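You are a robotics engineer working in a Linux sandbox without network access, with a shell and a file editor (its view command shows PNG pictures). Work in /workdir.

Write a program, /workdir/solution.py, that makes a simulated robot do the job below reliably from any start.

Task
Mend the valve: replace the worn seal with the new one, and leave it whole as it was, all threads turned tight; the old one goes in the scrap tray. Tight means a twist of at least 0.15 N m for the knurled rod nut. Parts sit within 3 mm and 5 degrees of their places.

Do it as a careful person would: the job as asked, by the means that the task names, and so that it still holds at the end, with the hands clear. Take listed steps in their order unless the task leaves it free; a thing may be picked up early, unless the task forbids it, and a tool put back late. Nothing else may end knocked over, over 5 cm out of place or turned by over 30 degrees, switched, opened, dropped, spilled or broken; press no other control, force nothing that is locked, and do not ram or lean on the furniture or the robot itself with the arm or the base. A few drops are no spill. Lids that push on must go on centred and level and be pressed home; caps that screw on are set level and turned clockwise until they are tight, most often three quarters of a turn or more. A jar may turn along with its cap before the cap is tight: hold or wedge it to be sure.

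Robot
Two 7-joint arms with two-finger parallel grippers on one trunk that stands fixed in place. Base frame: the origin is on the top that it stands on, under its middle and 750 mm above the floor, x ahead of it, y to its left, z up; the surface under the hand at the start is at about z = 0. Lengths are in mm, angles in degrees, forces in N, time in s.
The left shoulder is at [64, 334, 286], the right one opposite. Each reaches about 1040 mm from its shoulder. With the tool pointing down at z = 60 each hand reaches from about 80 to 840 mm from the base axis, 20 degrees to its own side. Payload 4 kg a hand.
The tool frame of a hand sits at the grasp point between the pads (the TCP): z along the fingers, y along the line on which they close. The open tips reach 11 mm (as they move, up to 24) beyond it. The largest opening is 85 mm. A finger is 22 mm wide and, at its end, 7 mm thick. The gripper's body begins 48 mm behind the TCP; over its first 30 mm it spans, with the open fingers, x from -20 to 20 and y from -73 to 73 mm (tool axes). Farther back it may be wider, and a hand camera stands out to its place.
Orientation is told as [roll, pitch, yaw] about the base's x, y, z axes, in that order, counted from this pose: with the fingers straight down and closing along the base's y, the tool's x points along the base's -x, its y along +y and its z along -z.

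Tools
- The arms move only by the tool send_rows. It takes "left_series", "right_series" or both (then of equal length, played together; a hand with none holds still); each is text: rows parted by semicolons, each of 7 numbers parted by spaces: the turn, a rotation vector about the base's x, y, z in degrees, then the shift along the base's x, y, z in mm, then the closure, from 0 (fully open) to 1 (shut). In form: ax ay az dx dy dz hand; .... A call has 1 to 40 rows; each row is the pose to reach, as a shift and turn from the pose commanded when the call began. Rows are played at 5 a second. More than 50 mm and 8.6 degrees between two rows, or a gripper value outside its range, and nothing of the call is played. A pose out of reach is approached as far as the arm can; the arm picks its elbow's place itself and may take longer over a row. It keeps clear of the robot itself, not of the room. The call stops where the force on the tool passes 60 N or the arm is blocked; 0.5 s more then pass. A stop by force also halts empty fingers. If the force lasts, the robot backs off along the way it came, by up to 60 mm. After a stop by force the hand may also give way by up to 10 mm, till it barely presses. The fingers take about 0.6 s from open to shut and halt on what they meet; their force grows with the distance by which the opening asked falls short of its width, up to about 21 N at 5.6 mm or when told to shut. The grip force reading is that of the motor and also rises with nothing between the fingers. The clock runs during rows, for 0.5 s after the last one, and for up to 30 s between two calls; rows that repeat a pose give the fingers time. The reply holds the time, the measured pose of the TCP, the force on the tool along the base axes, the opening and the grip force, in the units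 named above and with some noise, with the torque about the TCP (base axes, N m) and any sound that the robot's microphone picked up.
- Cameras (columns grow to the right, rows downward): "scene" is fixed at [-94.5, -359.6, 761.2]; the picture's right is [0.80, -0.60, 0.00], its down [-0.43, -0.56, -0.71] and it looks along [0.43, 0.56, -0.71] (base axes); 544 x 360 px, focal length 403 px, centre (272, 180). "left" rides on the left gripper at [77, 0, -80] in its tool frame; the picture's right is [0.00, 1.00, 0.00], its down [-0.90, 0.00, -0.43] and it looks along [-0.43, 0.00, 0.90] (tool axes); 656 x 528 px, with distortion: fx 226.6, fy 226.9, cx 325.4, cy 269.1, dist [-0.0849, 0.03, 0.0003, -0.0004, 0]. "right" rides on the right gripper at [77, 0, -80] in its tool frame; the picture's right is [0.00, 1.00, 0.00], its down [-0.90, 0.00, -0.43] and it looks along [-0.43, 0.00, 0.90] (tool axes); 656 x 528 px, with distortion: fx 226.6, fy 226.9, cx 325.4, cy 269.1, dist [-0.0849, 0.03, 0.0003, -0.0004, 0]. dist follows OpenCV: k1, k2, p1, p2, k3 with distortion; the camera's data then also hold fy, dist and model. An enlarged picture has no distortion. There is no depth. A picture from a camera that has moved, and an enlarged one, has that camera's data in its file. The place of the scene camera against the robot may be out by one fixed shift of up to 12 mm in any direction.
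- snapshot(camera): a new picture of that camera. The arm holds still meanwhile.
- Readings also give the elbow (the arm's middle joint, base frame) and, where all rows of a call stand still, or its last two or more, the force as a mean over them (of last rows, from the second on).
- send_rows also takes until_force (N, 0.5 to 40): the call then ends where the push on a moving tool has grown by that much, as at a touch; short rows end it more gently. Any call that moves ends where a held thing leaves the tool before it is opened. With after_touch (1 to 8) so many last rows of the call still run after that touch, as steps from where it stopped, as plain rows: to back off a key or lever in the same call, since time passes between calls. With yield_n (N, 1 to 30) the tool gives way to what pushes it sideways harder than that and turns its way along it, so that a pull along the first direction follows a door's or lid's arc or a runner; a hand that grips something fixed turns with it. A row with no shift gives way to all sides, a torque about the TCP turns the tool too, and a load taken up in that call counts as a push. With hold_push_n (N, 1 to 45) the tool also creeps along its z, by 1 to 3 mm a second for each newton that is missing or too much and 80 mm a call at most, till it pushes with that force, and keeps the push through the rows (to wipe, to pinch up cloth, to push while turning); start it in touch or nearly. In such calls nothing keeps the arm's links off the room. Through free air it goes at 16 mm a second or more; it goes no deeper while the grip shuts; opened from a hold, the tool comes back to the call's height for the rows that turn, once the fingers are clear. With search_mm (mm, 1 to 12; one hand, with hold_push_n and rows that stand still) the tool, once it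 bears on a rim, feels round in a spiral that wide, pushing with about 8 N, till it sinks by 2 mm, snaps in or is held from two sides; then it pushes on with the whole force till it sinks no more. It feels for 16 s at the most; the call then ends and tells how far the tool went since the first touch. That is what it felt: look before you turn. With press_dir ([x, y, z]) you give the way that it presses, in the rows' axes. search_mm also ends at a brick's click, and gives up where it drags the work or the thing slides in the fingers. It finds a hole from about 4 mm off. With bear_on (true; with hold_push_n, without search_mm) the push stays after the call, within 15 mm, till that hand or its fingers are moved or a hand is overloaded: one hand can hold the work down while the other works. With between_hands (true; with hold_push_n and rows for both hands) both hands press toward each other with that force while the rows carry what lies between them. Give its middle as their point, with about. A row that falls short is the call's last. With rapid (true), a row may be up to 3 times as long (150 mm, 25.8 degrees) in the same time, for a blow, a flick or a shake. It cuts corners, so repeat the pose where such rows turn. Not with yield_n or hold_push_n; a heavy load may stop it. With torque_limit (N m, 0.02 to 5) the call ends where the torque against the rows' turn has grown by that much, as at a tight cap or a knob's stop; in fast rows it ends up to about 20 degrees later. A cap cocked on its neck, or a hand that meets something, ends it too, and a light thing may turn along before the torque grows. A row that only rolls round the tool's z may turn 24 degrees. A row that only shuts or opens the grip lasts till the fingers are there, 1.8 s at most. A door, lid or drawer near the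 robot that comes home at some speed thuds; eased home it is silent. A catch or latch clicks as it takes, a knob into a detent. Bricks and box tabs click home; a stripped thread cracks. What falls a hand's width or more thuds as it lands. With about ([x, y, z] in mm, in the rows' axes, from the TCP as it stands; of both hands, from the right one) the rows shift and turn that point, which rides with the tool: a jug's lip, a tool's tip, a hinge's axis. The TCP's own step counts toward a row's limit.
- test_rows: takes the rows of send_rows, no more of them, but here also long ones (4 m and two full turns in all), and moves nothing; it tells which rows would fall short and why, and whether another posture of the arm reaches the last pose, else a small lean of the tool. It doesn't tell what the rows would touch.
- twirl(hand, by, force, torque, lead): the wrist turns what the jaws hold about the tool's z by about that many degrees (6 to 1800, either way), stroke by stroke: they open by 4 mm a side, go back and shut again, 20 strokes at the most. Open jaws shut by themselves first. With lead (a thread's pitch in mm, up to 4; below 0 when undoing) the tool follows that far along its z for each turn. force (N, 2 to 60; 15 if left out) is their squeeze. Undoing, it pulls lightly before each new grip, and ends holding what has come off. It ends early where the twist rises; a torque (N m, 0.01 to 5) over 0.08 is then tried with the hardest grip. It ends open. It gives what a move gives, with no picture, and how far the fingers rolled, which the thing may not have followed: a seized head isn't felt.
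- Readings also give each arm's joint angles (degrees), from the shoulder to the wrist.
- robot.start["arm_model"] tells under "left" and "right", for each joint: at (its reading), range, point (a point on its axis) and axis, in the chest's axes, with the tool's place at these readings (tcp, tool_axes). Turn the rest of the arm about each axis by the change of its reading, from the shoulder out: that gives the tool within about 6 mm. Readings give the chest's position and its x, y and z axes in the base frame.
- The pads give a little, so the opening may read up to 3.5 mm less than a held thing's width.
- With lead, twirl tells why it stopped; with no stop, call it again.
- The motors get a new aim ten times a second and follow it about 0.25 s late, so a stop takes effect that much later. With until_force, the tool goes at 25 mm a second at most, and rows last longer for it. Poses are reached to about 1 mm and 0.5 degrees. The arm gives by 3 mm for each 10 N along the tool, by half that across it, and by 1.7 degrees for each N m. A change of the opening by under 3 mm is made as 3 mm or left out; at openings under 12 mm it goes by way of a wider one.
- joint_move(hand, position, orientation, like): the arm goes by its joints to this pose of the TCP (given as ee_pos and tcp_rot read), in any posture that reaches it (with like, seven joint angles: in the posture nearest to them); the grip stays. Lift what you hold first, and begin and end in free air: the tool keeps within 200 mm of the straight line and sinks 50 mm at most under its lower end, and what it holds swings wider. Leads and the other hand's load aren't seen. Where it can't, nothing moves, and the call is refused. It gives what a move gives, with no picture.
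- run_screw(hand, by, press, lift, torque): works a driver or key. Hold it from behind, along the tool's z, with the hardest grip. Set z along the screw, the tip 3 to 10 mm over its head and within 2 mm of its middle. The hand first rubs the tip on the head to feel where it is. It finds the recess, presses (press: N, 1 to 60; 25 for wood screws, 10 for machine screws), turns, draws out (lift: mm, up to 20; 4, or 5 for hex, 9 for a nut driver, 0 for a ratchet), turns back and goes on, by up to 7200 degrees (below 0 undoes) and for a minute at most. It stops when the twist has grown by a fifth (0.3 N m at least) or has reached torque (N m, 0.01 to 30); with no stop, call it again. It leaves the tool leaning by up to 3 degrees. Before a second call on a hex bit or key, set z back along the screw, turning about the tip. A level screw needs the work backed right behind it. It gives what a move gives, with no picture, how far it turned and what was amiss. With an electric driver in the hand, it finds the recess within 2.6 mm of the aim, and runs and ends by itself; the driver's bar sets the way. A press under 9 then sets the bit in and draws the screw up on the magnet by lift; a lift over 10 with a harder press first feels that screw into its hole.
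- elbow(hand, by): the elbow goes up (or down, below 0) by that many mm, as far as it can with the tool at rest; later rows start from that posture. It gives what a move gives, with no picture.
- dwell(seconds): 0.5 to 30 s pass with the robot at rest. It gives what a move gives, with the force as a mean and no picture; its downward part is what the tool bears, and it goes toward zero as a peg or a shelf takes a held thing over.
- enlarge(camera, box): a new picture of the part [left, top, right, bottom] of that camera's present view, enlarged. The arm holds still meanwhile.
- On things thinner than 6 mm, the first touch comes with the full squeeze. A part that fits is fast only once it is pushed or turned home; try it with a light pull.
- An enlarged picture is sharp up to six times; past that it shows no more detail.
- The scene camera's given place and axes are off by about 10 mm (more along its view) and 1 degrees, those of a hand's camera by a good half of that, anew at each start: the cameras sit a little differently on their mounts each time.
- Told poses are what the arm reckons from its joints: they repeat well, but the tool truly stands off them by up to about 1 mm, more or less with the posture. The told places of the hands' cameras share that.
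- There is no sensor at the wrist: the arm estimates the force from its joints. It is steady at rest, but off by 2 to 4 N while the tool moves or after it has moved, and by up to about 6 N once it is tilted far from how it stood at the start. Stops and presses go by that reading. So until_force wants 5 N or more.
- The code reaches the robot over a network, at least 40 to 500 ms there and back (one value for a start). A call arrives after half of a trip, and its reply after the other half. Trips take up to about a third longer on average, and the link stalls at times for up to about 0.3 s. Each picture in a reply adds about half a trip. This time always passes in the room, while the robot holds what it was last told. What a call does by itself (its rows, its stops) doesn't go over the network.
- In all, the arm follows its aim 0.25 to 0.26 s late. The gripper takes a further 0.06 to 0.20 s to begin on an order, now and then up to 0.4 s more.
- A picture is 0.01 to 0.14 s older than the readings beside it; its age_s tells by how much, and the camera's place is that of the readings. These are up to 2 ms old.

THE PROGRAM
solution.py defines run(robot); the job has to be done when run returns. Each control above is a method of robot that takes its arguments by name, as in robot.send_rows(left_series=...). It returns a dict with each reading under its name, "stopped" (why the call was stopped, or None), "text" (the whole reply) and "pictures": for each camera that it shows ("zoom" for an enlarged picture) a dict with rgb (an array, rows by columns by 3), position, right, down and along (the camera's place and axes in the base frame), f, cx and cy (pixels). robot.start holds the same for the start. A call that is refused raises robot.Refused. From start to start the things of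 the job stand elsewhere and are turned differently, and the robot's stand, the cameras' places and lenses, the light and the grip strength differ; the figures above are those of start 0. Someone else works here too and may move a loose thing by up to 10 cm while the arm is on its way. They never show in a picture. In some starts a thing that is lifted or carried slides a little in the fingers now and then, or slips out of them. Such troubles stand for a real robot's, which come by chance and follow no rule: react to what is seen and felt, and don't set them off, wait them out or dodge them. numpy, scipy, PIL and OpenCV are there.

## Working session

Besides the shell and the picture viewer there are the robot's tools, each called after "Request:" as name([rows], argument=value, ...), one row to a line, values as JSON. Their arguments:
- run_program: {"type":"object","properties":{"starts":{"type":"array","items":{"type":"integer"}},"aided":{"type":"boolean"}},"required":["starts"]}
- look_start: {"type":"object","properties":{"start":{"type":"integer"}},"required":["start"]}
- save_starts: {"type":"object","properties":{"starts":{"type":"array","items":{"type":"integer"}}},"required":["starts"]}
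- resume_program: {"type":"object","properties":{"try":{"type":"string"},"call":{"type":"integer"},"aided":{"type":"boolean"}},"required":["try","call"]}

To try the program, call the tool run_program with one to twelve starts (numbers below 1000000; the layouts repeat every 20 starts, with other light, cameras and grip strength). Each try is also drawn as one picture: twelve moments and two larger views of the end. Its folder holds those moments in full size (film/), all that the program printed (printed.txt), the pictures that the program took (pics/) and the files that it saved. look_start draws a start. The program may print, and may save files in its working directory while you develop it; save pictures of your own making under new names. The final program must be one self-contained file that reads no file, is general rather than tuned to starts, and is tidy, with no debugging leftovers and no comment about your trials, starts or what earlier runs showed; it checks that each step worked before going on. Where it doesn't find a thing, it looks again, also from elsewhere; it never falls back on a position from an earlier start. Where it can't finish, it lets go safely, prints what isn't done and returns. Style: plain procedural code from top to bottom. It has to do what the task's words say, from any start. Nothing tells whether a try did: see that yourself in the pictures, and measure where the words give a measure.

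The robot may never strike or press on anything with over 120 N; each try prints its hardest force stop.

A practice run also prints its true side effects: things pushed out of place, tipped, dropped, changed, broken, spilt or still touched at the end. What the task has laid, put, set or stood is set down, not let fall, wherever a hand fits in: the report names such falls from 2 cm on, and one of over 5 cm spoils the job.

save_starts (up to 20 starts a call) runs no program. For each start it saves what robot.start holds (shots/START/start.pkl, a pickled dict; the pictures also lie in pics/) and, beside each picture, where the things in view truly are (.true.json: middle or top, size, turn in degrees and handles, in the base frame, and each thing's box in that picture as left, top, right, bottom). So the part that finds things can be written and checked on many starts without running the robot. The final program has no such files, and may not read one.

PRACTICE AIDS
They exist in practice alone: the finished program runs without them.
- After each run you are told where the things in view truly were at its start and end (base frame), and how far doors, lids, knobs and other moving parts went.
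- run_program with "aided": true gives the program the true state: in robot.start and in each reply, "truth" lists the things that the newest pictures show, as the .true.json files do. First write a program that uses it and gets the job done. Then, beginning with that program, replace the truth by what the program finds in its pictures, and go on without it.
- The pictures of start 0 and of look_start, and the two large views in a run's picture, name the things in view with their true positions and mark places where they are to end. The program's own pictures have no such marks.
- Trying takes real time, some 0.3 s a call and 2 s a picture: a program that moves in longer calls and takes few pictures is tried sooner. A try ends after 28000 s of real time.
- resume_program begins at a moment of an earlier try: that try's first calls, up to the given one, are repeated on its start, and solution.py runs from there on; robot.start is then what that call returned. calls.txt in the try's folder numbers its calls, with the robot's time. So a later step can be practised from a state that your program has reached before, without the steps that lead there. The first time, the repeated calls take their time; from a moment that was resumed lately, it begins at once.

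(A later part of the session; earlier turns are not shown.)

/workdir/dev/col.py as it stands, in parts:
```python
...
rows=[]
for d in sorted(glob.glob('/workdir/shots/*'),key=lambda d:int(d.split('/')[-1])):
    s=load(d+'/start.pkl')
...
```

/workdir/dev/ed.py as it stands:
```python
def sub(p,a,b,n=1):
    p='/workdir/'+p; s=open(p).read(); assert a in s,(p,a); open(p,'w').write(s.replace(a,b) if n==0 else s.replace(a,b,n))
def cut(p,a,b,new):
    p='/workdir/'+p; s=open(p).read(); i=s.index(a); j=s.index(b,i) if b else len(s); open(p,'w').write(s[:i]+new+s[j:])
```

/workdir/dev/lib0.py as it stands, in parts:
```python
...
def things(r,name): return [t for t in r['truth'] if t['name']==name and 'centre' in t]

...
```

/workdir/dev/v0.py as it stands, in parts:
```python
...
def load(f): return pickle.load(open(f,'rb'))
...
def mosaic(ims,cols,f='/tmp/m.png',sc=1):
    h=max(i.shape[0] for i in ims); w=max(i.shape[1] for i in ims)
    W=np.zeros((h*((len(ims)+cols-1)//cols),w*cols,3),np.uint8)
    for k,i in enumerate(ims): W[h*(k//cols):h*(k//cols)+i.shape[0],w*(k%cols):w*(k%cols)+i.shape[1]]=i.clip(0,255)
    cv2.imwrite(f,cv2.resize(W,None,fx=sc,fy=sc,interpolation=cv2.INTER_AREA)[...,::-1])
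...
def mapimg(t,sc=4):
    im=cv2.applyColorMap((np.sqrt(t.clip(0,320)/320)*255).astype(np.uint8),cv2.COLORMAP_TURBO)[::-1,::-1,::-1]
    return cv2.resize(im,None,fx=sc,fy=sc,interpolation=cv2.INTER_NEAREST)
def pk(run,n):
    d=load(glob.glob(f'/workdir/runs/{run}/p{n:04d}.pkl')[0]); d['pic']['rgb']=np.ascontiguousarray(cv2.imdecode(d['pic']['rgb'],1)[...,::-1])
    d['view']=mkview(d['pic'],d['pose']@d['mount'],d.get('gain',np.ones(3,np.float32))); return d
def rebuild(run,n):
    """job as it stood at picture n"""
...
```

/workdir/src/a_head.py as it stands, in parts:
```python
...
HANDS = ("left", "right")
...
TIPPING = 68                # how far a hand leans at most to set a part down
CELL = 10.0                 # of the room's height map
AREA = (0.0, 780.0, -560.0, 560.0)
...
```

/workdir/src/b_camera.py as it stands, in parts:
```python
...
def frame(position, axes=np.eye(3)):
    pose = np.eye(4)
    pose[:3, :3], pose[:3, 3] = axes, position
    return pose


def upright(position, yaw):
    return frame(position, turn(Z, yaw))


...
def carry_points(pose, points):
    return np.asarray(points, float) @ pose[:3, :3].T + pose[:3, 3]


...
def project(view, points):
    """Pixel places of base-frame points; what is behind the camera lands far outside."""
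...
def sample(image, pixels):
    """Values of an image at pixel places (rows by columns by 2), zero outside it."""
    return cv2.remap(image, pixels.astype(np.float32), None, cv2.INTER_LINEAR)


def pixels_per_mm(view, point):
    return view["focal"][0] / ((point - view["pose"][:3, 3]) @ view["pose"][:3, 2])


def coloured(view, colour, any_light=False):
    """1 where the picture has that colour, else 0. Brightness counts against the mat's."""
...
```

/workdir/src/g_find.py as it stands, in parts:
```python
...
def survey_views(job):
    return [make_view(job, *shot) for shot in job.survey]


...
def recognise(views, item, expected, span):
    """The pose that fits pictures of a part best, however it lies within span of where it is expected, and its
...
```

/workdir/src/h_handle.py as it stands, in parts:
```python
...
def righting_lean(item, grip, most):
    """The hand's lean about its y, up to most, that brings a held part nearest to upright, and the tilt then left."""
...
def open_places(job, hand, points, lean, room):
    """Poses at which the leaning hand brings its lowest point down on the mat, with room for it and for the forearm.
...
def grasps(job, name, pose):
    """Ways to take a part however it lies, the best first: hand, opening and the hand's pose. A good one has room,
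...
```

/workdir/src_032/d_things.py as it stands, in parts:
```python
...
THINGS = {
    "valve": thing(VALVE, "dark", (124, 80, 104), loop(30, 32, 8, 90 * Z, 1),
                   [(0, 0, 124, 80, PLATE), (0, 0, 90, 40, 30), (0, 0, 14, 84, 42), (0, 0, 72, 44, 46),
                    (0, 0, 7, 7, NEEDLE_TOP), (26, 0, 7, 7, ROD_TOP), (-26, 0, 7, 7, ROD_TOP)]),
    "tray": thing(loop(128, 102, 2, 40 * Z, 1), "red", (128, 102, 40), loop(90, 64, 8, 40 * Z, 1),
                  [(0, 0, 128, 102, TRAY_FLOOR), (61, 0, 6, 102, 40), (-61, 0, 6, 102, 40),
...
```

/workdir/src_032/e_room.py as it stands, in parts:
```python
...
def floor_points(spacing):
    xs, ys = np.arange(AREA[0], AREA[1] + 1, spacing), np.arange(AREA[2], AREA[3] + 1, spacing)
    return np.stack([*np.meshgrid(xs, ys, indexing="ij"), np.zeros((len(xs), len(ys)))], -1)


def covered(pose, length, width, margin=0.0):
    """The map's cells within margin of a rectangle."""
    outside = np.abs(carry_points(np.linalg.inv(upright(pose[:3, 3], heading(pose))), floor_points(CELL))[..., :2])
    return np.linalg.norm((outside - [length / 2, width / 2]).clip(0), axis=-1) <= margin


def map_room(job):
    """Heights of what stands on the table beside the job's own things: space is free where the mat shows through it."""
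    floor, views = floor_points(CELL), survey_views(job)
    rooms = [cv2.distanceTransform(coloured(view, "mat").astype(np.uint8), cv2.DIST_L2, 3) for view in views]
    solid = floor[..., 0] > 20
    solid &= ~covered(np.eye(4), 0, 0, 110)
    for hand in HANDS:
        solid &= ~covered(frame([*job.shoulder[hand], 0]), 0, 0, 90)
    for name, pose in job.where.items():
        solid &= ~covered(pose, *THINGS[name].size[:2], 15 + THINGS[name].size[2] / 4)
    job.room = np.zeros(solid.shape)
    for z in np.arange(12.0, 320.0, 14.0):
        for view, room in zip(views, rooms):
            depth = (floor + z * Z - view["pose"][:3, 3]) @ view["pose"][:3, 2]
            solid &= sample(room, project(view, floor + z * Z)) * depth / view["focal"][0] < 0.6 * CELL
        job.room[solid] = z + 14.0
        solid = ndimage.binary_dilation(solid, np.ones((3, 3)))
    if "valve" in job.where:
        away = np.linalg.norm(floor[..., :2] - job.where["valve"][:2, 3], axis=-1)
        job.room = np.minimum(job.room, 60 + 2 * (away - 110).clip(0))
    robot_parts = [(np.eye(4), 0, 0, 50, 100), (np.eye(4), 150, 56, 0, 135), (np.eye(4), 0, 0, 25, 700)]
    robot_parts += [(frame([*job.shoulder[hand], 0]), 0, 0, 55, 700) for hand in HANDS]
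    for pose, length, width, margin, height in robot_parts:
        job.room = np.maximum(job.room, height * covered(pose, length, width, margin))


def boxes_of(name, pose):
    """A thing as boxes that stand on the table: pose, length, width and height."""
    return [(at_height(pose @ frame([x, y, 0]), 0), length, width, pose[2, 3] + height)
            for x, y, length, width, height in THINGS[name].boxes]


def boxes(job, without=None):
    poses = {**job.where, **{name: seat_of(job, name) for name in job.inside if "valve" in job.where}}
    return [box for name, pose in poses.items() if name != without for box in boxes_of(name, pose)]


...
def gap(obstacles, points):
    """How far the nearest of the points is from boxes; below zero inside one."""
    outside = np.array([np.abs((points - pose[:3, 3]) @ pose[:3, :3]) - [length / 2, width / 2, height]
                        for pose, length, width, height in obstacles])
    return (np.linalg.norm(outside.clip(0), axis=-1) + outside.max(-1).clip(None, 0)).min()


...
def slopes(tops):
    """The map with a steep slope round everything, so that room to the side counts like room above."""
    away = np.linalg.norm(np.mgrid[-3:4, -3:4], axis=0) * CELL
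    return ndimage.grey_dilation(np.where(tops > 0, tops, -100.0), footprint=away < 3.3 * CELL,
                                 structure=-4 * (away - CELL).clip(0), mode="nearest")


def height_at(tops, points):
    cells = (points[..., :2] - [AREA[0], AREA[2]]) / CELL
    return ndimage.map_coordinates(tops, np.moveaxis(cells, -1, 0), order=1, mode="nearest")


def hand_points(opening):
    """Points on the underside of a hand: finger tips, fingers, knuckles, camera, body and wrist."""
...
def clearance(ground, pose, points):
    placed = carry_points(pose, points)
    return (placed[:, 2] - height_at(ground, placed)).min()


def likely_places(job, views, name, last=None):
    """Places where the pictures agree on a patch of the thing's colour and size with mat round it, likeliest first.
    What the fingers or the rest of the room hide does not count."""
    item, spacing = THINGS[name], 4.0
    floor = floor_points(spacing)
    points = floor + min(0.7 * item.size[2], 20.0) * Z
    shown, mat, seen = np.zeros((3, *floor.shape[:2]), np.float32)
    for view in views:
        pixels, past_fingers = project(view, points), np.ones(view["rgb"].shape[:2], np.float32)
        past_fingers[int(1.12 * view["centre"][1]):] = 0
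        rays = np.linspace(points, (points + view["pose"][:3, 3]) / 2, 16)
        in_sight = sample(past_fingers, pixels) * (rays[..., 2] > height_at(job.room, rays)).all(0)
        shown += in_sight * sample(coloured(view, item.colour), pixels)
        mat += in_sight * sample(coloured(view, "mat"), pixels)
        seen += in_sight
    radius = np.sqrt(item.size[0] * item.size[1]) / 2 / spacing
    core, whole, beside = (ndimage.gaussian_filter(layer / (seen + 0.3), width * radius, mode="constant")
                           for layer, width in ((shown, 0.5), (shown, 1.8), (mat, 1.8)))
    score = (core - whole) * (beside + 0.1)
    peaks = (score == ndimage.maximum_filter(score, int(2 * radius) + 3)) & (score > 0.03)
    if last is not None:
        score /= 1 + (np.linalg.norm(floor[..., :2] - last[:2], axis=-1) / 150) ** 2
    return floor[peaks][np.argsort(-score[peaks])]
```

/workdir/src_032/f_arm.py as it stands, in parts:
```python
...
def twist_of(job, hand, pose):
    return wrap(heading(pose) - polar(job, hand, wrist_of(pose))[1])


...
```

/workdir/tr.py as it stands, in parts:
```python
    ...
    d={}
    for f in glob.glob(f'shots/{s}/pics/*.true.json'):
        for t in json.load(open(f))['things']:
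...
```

View /tmp/m.png

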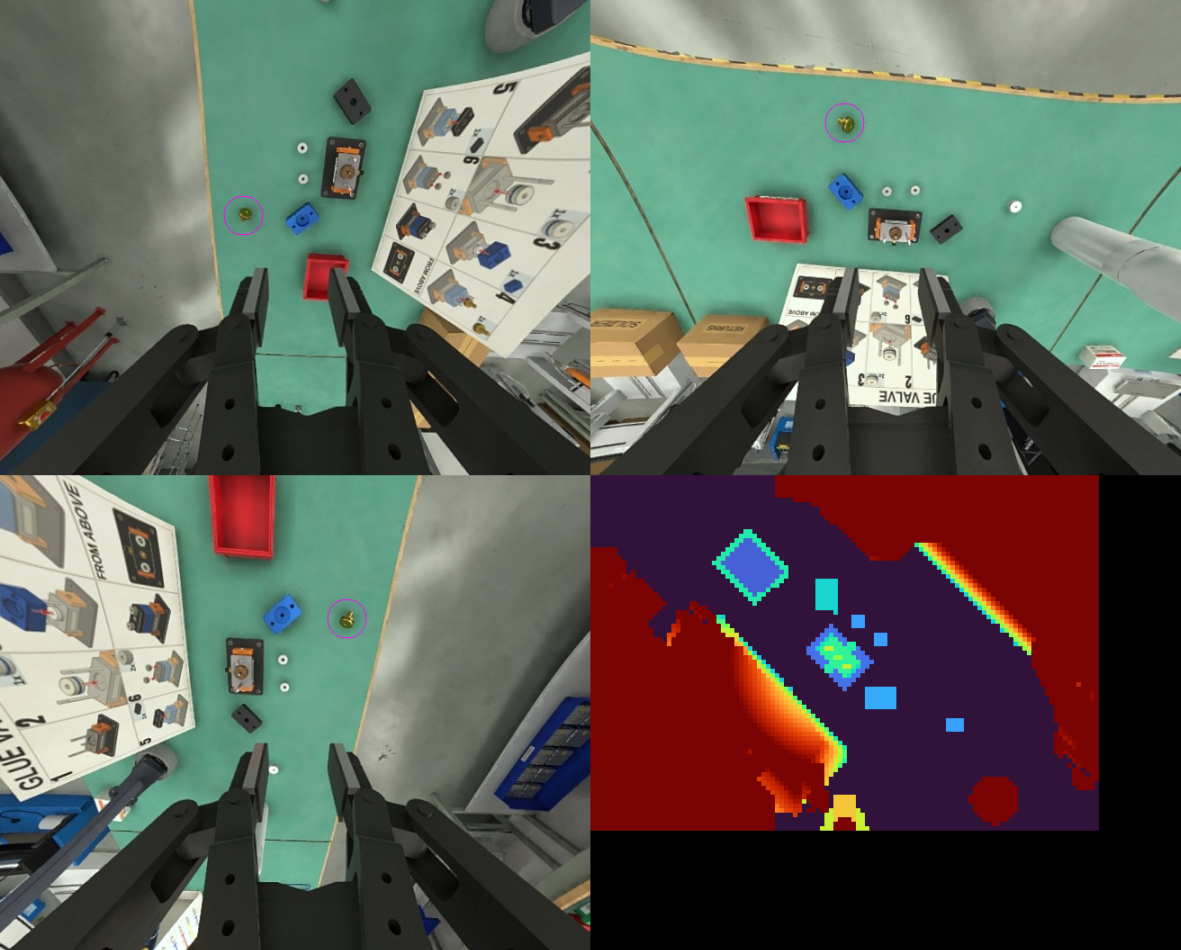

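```bash
cd /workdir && cat > dev/t10.py <<'E'
exec(open('/workdir/dev/v0.py').read())
def cases(run,name='piston'):
    L=open(f'/workdir/runs/{run}/log.txt').read().split('\n'); out=[]
    for i,l in enumerate(L):
        if l.startswith('## SEEN '+name) and L[i+1].startswith('>> take_up'):
            ns=[int(x.split()[0]) for x in L[i-12:i] if ' enlarge ' in x][-2:]
            out.append((ns,np.array([float(v) for v in L[i-1].split(':')[1].split()[:2]])))
    return out
def state(run,ns,p,name='piston'):
    item=THINGS[name]; vs=[pk(run,n)['view'] for n in ns]
    P,s=recognise(vs,item,frame([*p,0]),12)
    job=rebuild(run,ns[1]); job.main=[l.split()[2] for l in open(f'/workdir/runs/{run}/log.txt') if ' send ' in l][150]; job.main={'l':'left','r':'right'}[job.main]
    job.inside={'worn seal'}; job.tries=1
    return job,P,s
if __name__=='__main__':
  for run in sys.argv[1:]:
    for ns,p in cases(run):
        job,P,s=state(run,ns,p)
        most={h:next((lean for lean in (TIPPING,40) for _ in open_places(job,h,hand_points(50),lean,35)),0) for h in HANDS}
        print(run,ns,'at',np.round(P[:3,3]),'axis',np.round(P[:3,2],2),'s%.2f'%s,most,job.main)
        G=grasps(job,'piston',P)
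        for h,o,g in G[:200:5][:5]:
            l,t=righting_lean(THINGS['piston'],np.linalg.inv(g)@P,most[h])
            print('     ',h,'open %.0f lean %.0f twist %.0f skew %.0f -> set %.0f tilt %.0f'%(o,np.degrees(np.arcsin(-g[2,0])),twist_of(job,h,g),np.degrees(np.arcsin(abs(g[:3,1]@P[:3,2]))),l,t),'clear %.0f gap %.0f'%(clearance(slopes(job.room),g,hand_points(o)),gap(boxes(job),carry_points(g,hand_points(o)))))
E
python3 dev/t10.py 039_start352 039_start356 039_start344 2>&1 | cut -c1-170
```

```text
039_start352 [443, 446] at [ 517. -444.   17.] axis [ 0.79  0.44 -0.42] s0.88 {'left': 68, 'right': 68} right
      right open 38 lean -30 twist 28 skew 4 -> set 68 tilt 18 clear -297 gap 201
      right open 38 lean -15 twist 32 skew 4 -> set 68 tilt 32 clear -300 gap 199
      right open 38 lean -15 twist 32 skew 4 -> set 68 tilt 32 clear -300 gap 200
      right open 39 lean -30 twist 19 skew 15 -> set 68 tilt 23 clear -294 gap 208
      right open 38 lean -15 twist 37 skew 1 -> set 68 tilt 32 clear -307 gap 200
039_start352 [472, 475] at [ 518. -447.   17.] axis [ 0.75  0.52 -0.42] s0.92 {'left': 68, 'right': 68} right
      right open 39 lean -15 twist 32 skew 10 -> set 68 tilt 34 clear -294 gap 202
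      right open 39 lean -15 twist 32 skew 10 -> set 68 tilt 34 clear -293 gap 203
      right open 38 lean -15 twist 37 skew 4 -> set 68 tilt 32 clear -301 gap 202
      right open 38 lean -30 twist 32 skew 4 -> set 68 tilt 18 clear -304 gap 203
      right open 38 lean -15 twist 42 skew 1 -> set 68 tilt 32 clear -307 gap 201
039_start352 [498, 501] at [ 518. -447.   17.] axis [ 0.75  0.51 -0.42] s0.90 {'left': 68, 'right': 68} right
      right open 39 lean -15 twist 32 skew 10 -> set 68 tilt 34 clear -293 gap 202
      right open 38 lean -30 twist 37 skew 1 -> set 68 tilt 17 clear -307 gap 200
      right open 38 lean -30 twist 37 skew 1 -> set 68 tilt 17 clear -305 gap 201
      right open 38 lean -30 twist 33 skew 4 -> set 68 tilt 18 clear -304 gap 203
      right open 38 lean -0 twist 49 skew 1 -> set 68 tilt 47 clear -309 gap 201
039_start352 [574, 577] at [ 79. 128.  17.] axis [-0.8  -0.43 -0.42] s0.81 {'left': 68, 'right': 68} right
      right open 38 lean -0 twist -58 skew 1 -> set -30 tilt 85 clear 88 gap 42
      right open 39 lean -0 twist -52 skew 7 -> set -30 tilt 85 clear 83 gap 40
      right open 39 lean -0 twist -52 skew 7 -> set -30 tilt 85 clear 87 gap 42
      right open 38 lean 40 twist 139 skew 1 -> set 68 tilt 87 clear 105 gap 22
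      right open 39 lean -0 twist -46 skew 12 -> set -30 tilt 86 clear 91 gap 42
039_start352 [608, 611] at [ 65. 149.  17.] axis [-0.48 -0.77 -0.42] s0.88 {'left': 68, 'right': 68} right
      right open 38 lean -0 twist -30 skew 2 -> set -30 tilt 85 clear 108 gap 51
      right open 38 lean -0 twist -37 skew 4 -> set -30 tilt 85 clear 102 gap 46
      right open 38 lean -0 twist -25 skew 7 -> set -30 tilt 85 clear 105 gap 47
      right open 39 lean -0 twist -12 skew 18 -> set -30 tilt 87 clear 102 gap 43
      right open 40 lean -0 twist 65 skew 64 -> set 68 tilt 92 clear 39 gap 90
039_start352 [642, 645] at [ 389. -311.   17.] axis [-0.62 -0.67 -0.42] s0.84 {'left': 68, 'right': 68} right
      right open 38 lean -15 twist -122 skew 1 -> set 68 tilt 32 clear 105 gap 28
      right open 39 lean -15 twist -115 skew 6 -> set 68 tilt 33 clear 105 gap 30
      right open 39 lean -15 twist -129 skew 5 -> set 68 tilt 32 clear 109 gap 29
      right open 38 lean -0 twist -133 skew 1 -> set 68 tilt 47 clear 102 gap 24
      right open 37 lean -30 twist -95 skew 6 -> set 68 tilt 18 clear 102 gap 38
039_start352 [817, 820] at [ 576. -153.   17.] axis [ 0.48  0.77 -0.42] s0.89 {'left': 68, 'right': 68} right
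      right open 37 lean 60 twist -4 skew 36 -> set 68 tilt 109 clear -148 gap 27
      right open 37 lean 40 twist -3 skew 36 -> set 68 tilt 93 clear -180 gap 65
      left open 37 lean -30 twist -106 skew 36 -> set -30 tilt 115 clear -191 gap 21
      left open 38 lean -15 twist -100 skew 25 -> set -30 tilt 102 clear -213 gap 64
      right open 38 lean 60 twist 62 skew 4 -> set 68 tilt 107 clear -237 gap 59
039_start352 [844, 847] at [ 577. -153.   17.] axis [ 0.48  0.77 -0.42] s0.86 {'left': 68, 'right': 68} right
      right open 37 lean 60 twist -4 skew 36 -> set 68 tilt 109 clear -149 gap 27
      right open 37 lean 40 twist -3 skew 36 -> set 68 tilt 93 clear -182 gap 65
      left open 37 lean -30 twist -106 skew 36 -> set -30 tilt 115 clear -191 gap 21
      left open 39 lean -15 twist -100 skew 25 -> set -30 tilt 102 clear -214 gap 64
      right open 38 lean 60 twist 62 skew 4 -> set 68 tilt 107 clear -237 gap 59
039_start352 [884, 887] at [131. -75.  15.] axis [-0.84 -0.54  0.  ] s0.78 {'left': 68, 'right': 68} right
      left open 38 lean -0 twist 22 skew 87 -> set 0 tilt 90 clear 85 gap 49
      left open 38 lean -15 twist 24 skew 87 -> set 0 tilt 91 clear 105 gap 27
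      right open 38 lean -0 twist -131 skew 87 -> set 0 tilt 90 clear 106 gap 50
      right open 40 lean -0 twist -143 skew 81 -> set 0 tilt 90 clear 75 gap 47
      left open 40 lean -0 twist 34 skew 81 -> set 0 tilt 90 clear 112 gap 49
039_start352 [916, 918] at [111. -29.  15.] axis [-0.58 -0.81  0.  ] s0.84 {'left': 68, 'right': 68} right
      left open 37 lean -15 twist 40 skew 90 -> set 0 tilt 90 clear 17 gap 31
      right open 37 lean -30 twist -84 skew 90 -> set 0 tilt 90 clear 41 gap 28
      right open 37 lean -15 twist -102 skew 90 -> set 0 tilt 90 clear 18 gap 31
      right open 37 lean -30 twist -85 skew 90 -> set 0 tilt 90 clear 5 gap 28
      left open 40 lean -15 twist 50 skew 78 -> set 0 tilt 93 clear 16 gap 34
039_start352 [958, 960] at [239.  23.   0.] axis [0. 0. 1.] s-0.00 {'left': 68, 'right': 68} right
      right open 38 lean -0 twist 20 skew 0 -> set 0 tilt 0 clear 108 gap -5
      right open 38 lean 20 twist 35 skew 0 -> set 20 tilt 0 clear 108 gap -5
      left open 38 lean -0 twist -29 skew 0 -> set 0 tilt 0 clear 108 gap -5
      right open 38 lean -30 twist -137 skew 0 -> set -30 tilt 0 clear 108 gap -4
      right open 38 lean -15 twist 12 skew 0 -> set -14 tilt 1 clear 108 gap -7
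039_start356 [282, 285] at [535. 358.  17.] axis [ 0.16 -0.89 -0.42] s0.88 {'left': 68, 'right': 68} left
      left open 42 lean -15 twist -160 skew 64 -> set 68 tilt 86 clear 105 gap 178
      left open 42 lean -30 twist -147 skew 62 -> set 68 tilt 74 clear 102 gap 165
      left open 42 lean -30 twist -164 skew 65 -> set 68 tilt 85 clear 102 gap 170
      left open 42 lean -15 twist -160 skew 64 -> set 68 tilt 86 clear 109 gap 178
      right open 42 lean 40 twist -41 skew 62 -> set -30 tilt 86 clear 65 gap 171
039_start356 [316, 319] at [389. 203.  17.] axis [ 0.9   0.06 -0.42] s0.81 {'left': 68, 'right': 68} left
      left open 42 lean -15 twist 91 skew 63 -> set 68 tilt 84 clear 53 gap 63
      left open 42 lean -30 twist 84 skew 65 -> set 68 tilt 83 clear 72 gap 66
      left open 42 lean -30 twist 78 skew 63 -> set 68 tilt 78 clear 66 gap 74
      left open 41 lean -30 twist 84 skew 65 -> set 68 tilt 83 clear 88 gap 69
      left open 41 lean -0 twist 117 skew 65 -> set 0 tilt 115 clear 12 gap 52
039_start356 [352, 355] at [449. 235.  17.] axis [-0.77 -0.48 -0.42] s0.85 {'left': 68, 'right': 68} left
      left open 39 lean -15 twist 53 skew 14 -> set -30 tilt 101 clear 14 gap 140
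      left open 38 lean -0 twist 74 skew 25 -> set -30 tilt 88 clear 9 gap 121
      left open 38 lean -15 twist 63 skew 25 -> set -30 tilt 102 clear 74 gap 131
      right open 43 lean -15 twist 75 skew 61 -> set 68 tilt 79 clear 26 gap 81
      left open 43 lean -30 twist 137 skew 61 -> set 68 tilt 72 clear 67 gap 74
039_start356 [386, 389] at [338. 234.  17.] axis [ 0.3   0.86 -0.42] s0.86 {'left': 68, 'right': 68} left
      left open 38 lean -30 twist 61 skew 1 -> set 68 tilt 17 clear 102 gap 67
      left open 38 lean -0 twist 91 skew 1 -> set 68 tilt 47 clear 108 gap 69
      left open 38 lean -30 twist 56 skew 4 -> set 68 tilt 18 clear 106 gap 71
      left open 38 lean -30 twist 59 skew 1 -> set 68 tilt 17 clear 102 gap 83
      right open 38 lean -0 twist 2 skew 4 -> set 68 tilt 47 clear 112 gap 71
039_start356 [487, 490] at [512. 200.   0.] axis [0. 0. 1.] s0.98 {'left': 68, 'right': 68} left
      left open 38 lean -15 twist 96 skew 0 -> set -14 tilt 1 clear 28 gap 146
      left open 38 lean -15 twist 96 skew 0 -> set -14 tilt 1 clear 29 gap 146
      left open 38 lean -30 twist 104 skew 0 -> set -30 tilt 0 clear 16 gap 140
      left open 33 lean -30 twist 92 skew 0 -> set -30 tilt 0 clear 72 gap 148
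      left open 20 lean -15 twist 102 skew 0 -> set -14 tilt 1 clear 80 gap 149
039_start344 [261, 264] at [453. 283.  17.] axis [ 0.44 -0.79 -0.42] s0.87 {'left': 68, 'right': 68} left
      left open 38 lean 20 twist -67 skew 1 -> set 68 tilt 67 clear 14 gap 22
      left open 38 lean 20 twist -74 skew 5 -> set 68 tilt 67 clear 9 gap 21
      left open 39 lean 20 twist -53 skew 12 -> set 68 tilt 68 clear 11 gap 19
      left open 39 lean 20 twist -80 skew 10 -> set 68 tilt 68 clear 9 gap 19
      left open 38 lean 40 twist -90 skew 5 -> set 68 tilt 87 clear 105 gap 21
039_start344 [296, 299] at [409. 291.  17.] axis [ 0.27 -0.87 -0.42] s0.87 {'left': 68, 'right': 68} left
      left open 38 lean -0 twist -64 skew 1 -> set 68 tilt 47 clear 13 gap 16
      left open 39 lean -15 twist -63 skew 10 -> set 68 tilt 34 clear 8 gap 21
      right open 39 lean -15 twist -140 skew 10 -> set 68 tilt 34 clear 8 gap 21
      left open 39 lean -15 twist -63 skew 10 -> set 68 tilt 34 clear 3 gap 21
      left open 38 lean 20 twist -82 skew 1 -> set 68 tilt 67 clear 106 gap 15
039_start344 [526, 529] at [449. 433.  15.] axis [ 0.49 -0.87  0.  ] s0.80 {'left': 68, 'right': 68} left
      left open 38 lean -0 twist -71 skew 1 -> set 68 tilt 22 clear 108 gap 4
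      left open 38 lean -15 twist -60 skew 1 -> set 68 tilt 7 clear 89 gap 4
      left open 33 lean -15 twist -71 skew 11 -> set 68 tilt 13 clear 108 gap 8
      left open 35 lean -15 twist -77 skew 17 -> set 68 tilt 19 clear 108 gap 9
      left open 38 lean -15 twist -83 skew 23 -> set 68 tilt 24 clear 105 gap 9
039_start344 [693, 696] at [403. 105.  17.] axis [-0.02 -0.91 -0.42] s0.85 {'left': 68, 'right': 68} left
      left open 37 lean -30 twist -58 skew 21 -> set 68 tilt 28 clear 13 gap 11
      right open 39 lean 60 twist 28 skew 21 -> set -30 tilt 33 clear 22 gap 9
      right open 34 lean 60 twist 41 skew 15 -> set -30 tilt 30 clear 21 gap 10
      left open 41 lean -30 twist -75 skew 36 -> set 68 tilt 43 clear 39 gap 9
      left open 40 lean -15 twist -78 skew 31 -> set 68 tilt 47 clear 20 gap 11
039_start344 [721, 724] at [411. 110.  17.] axis [-0.44 -0.8  -0.42] s0.84 {'left': 68, 'right': 68} left
      left open 38 lean -30 twist -63 skew 1 -> set 68 tilt 17 clear 11 gap 13
      left open 39 lean -30 twist -75 skew 12 -> set 68 tilt 21 clear 26 gap 14
      left open 39 lean -30 twist -81 skew 17 -> set 68 tilt 25 clear 43 gap 12
      left open 39 lean 40 twist 115 skew 7 -> set -30 tilt 46 clear 13 gap 14
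      left open 39 lean 40 twist 110 skew 12 -> set -30 tilt 47 clear 29 gap 14
```

```bash
cd /workdir && cat > dev/t11.py <<'E'
exec(open('/workdir/dev/v0.py').read())
import json,os
def leaflet(layout):
    for d in glob.glob('/workdir/shots/*'):
        if int(d.split('/')[-1])%20==layout:
            for f in glob.glob(d+'/pics/*.true.json'):
                for t in json.load(open(f))['things']:
                    if t['name']=='valve leaflet': return upright([*t['centre'][:2],0],t['yaw'])
def tent(P):
    g=np.stack(np.meshgrid(np.linspace(-210,210,43),np.linspace(-96,96,21)),-1).reshape(-1,2)
    return carry_points(P,np.c_[g,265*(1-np.abs(g[:,1])/96.5)])
runs=[r.split('/')[-1] for r in sorted(glob.glob('/workdir/runs/03[0-9]_*')) if os.path.exists(r+'/log.txt')]
seen={}; ims=[]
for run in runs: seen[int(run.split('start')[1])%20]=run
for lay,run in sorted(seen.items()):
    job=rebuild(run,96); T=tent(leaflet(lay)); g=slopes(job.room)
    err=T[:,2]-height_at(g,T); 
    print(lay,run,'under-estimate max %.0f share>15 %.3f'%(err.max(),(err>15).mean()),'free cells',(job.room==0).sum())
    im=mapimg(job.room,3).copy()
    for p in carry_points(leaflet(lay),[[x,y,0] for x in(-210,210) for y in (-96,96)]): cv2.circle(im,(int((AREA[3]-p[1])*.3),int((AREA[1]-p[0])*.3)),3,(255,255,255),-1)
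    cv2.putText(im,str(lay),(4,230),0,0.7,(255,255,255),2); ims.append(im)
mosaic(ims,4,sys.argv[1])
E
python3 dev/t11.py /tmp/m.png
```

```text
0 031_start220 under-estimate max 53 share>15 0.066 free cells 5980
1 039_start341 under-estimate max 64 share>15 0.138 free cells 5932
2 039_start342 under-estimate max -49 share>15 0.000 free cells 4382
3 038_start363 under-estimate max 53 share>15 0.061 free cells 5241
4 039_start344 under-estimate max 48 share>15 0.007 free cells 5970
5 037_start245 under-estimate max 47 share>15 0.017 free cells 6078
6 038_start366 under-estimate max 45 share>15 0.007 free cells 5971
7 039_start347 under-estimate max 53 share>15 0.037 free cells 5267
8 038_start328 under-estimate max 37 share>15 0.052 free cells 5962
9 038_start329 under-estimate max 59 share>15 0.012 free cells 5346
10 032_start250 under-estimate max 65 share>15 0.185 free cells 5596
11 032_start251 under-estimate max 59 share>15 0.047 free cells 5559
12 039_start352 under-estimate max 63 share>15 0.023 free cells 6053
13 037_start253 under-estimate max 50 share>15 0.021 free cells 6048
14 037_start254 under-estimate max 52 share>15 0.076 free cells 5695
15 030_start215 under-estimate max 58 share>15 0.013 free cells 5749
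16 039_start356 under-estimate max 49 share>15 0.151 free cells 5708
17 037_start317 under-estimate max 48 share>15 0.013 free cells 5865
18 037_start338 under-estimate max 61 share>15 0.069 free cells 5634
19 037_start319 under-estimate max 51 share>15 0.006 free cells 6020
```

View /tmp/m.png

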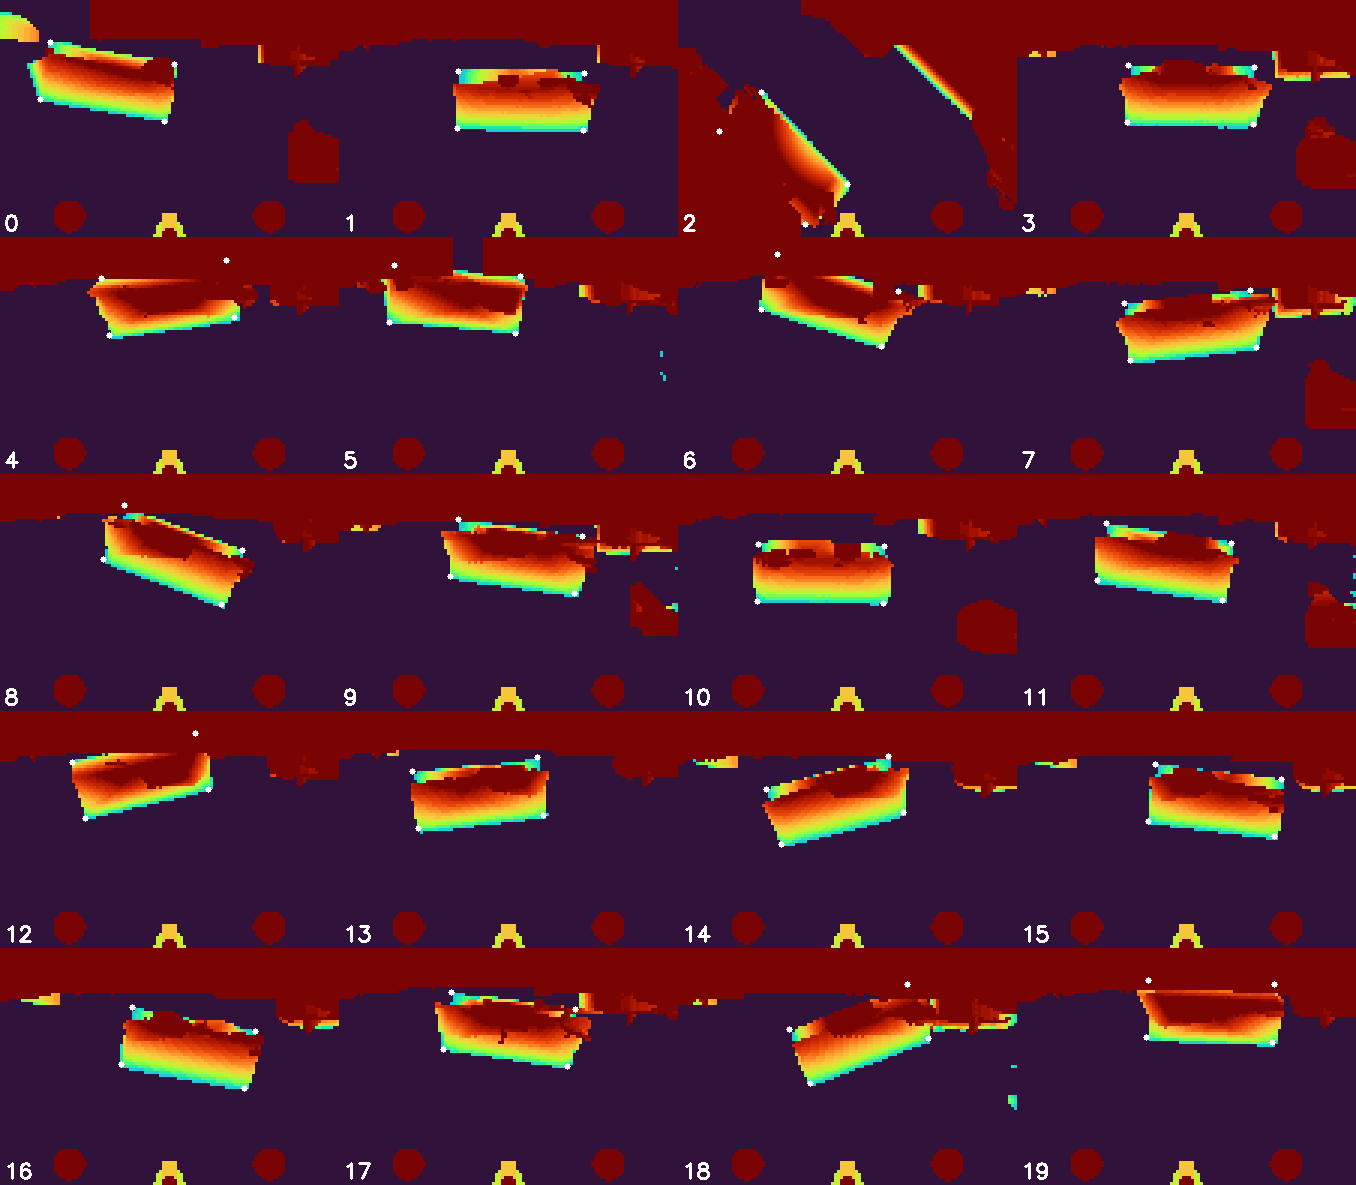

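```bash
cd /workdir && cp /tmp/m.png /tmp/m_old.png && cp -r src src_039 && python3 - <<'E'
exec(open('dev/ed.py').read())
cut('src/e_room.py','def map_room(job):','def boxes_of(','''def carve(job, views):
    """Heights of what stands on the table beside the job's own things. Space is free where a picture shows the mat
    through it; above free mat it counts as taken only where a picture shows something hiding mat there."""
    floor = floor_points(CELL)
    rooms = [cv2.distanceTransform(coloured(view, "mat").astype(np.uint8), cv2.DIST_L2, 3) for view in views]
    solid = (floor[..., 0] > 20) & ~covered(np.eye(4), 0, 0, 110)
    for hand in HANDS:
        solid &= ~covered(frame([*job.shoulder[hand], 0]), 0, 0, 90)
    for name, pose in job.where.items():
        solid &= ~covered(pose, *THINGS[name].size[:2], 15 + THINGS[name].size[2] / 4)
    tops, standing = np.zeros(solid.shape), None
    for z in np.arange(12.0, 320.0, 14.0):
        points, hiding = floor + z * Z, np.zeros(solid.shape, bool)
        for view, room in zip(views, rooms):
            depth = (points - view["pose"][:3, 3]) @ view["pose"][:3, 2]
            solid &= sample(room, project(view, points)) * depth / view["focal"][0] < 0.6 * CELL
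        standing = solid if standing is None else standing
        for view in views:
            eye = view["pose"][:3, 3]
            behind = eye + (points - eye) * eye[2] / (eye[2] - z)
            mat = height_at(np.pad(~ndimage.binary_dilation(standing, iterations=2)[1:-1, 1:-1], 1) * 1.0, behind) > 0.9
            hiding |= mat & (past_fingers(view, points) > 0.5)
        tops[solid & (standing | hiding)] = z + 14.0
        solid = ndimage.binary_dilation(solid, np.ones((3, 3)))
    return tops


def map_room(job):
    floor = floor_points(CELL)
    job.room = carve(job, survey_views(job))
    if "valve" in job.where:
        away = np.linalg.norm(floor[..., :2] - job.where["valve"][:2, 3], axis=-1)
        job.room = np.minimum(job.room, 60 + 2 * (away - 110).clip(0))
    robot_parts = [(np.eye(4), 0, 0, 50, 100), (np.eye(4), 150, 56, 0, 135), (np.eye(4), 0, 0, 25, 700)]
    robot_parts += [(frame([*job.shoulder[hand], 0]), 0, 0, 55, 700) for hand in HANDS]
    for pose, length, width, margin, height in robot_parts:
        job.room = np.maximum(job.room, height * covered(pose, length, width, margin))


''')
sub('src/b_camera.py','def pixels_per_mm(','''def past_fingers(view, points):
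    """1 for points that lie in the part of a hand camera's picture which the fingers leave free, else 0."""
    return sample(np.ones((int(1.12 * view["centre"][1]), view["rgb"].shape[1]), np.float32), project(view, points))


def pixels_per_mm(''')
sub('src/e_room.py','''        pixels, past_fingers = project(view, points), np.ones(view["rgb"].shape[:2], np.float32)
        past_fingers[int(1.12 * view["centre"][1]):] = 0
        rays = np.linspace(points, (points + view["pose"][:3, 3]) / 2, 16)
        in_sight = sample(past_fingers, pixels) *''','''        pixels, rays = project(view, points), np.linspace(points, (points + view["pose"][:3, 3]) / 2, 16)
        in_sight = past_fingers(view, points) *''')
E
python3 dev/t11.py /tmp/m.png
```

```text
0 031_start220 under-estimate max 53 share>15 0.066 free cells 7099
1 039_start341 under-estimate max 64 share>15 0.140 free cells 7052
2 039_start342 under-estimate max -49 share>15 0.000 free cells 5676
3 038_start363 under-estimate max 53 share>15 0.061 free cells 6426
4 039_start344 under-estimate max 48 share>15 0.007 free cells 6975
5 037_start245 under-estimate max 47 share>15 0.017 free cells 7080
6 038_start366 under-estimate max 45 share>15 0.007 free cells 7017
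7 039_start347 under-estimate max 56 share>15 0.043 free cells 6407
8 038_start328 under-estimate max 37 share>15 0.052 free cells 7102
9 038_start329 under-estimate max 59 share>15 0.012 free cells 6364
10 032_start250 under-estimate max 65 share>15 0.185 free cells 7063
11 032_start251 under-estimate max 59 share>15 0.047 free cells 6967
12 039_start352 under-estimate max 63 share>15 0.023 free cells 7058
13 037_start253 under-estimate max 50 share>15 0.021 free cells 7168
14 037_start254 under-estimate max 52 share>15 0.076 free cells 6555
15 030_start215 under-estimate max 58 share>15 0.013 free cells 6613
16 039_start356 under-estimate max 49 share>15 0.151 free cells 6558
17 037_start317 under-estimate max 48 share>15 0.013 free cells 7036
18 037_start338 under-estimate max 61 share>15 0.069 free cells 6459
19 037_start319 under-estimate max 51 share>15 0.006 free cells 7087
```

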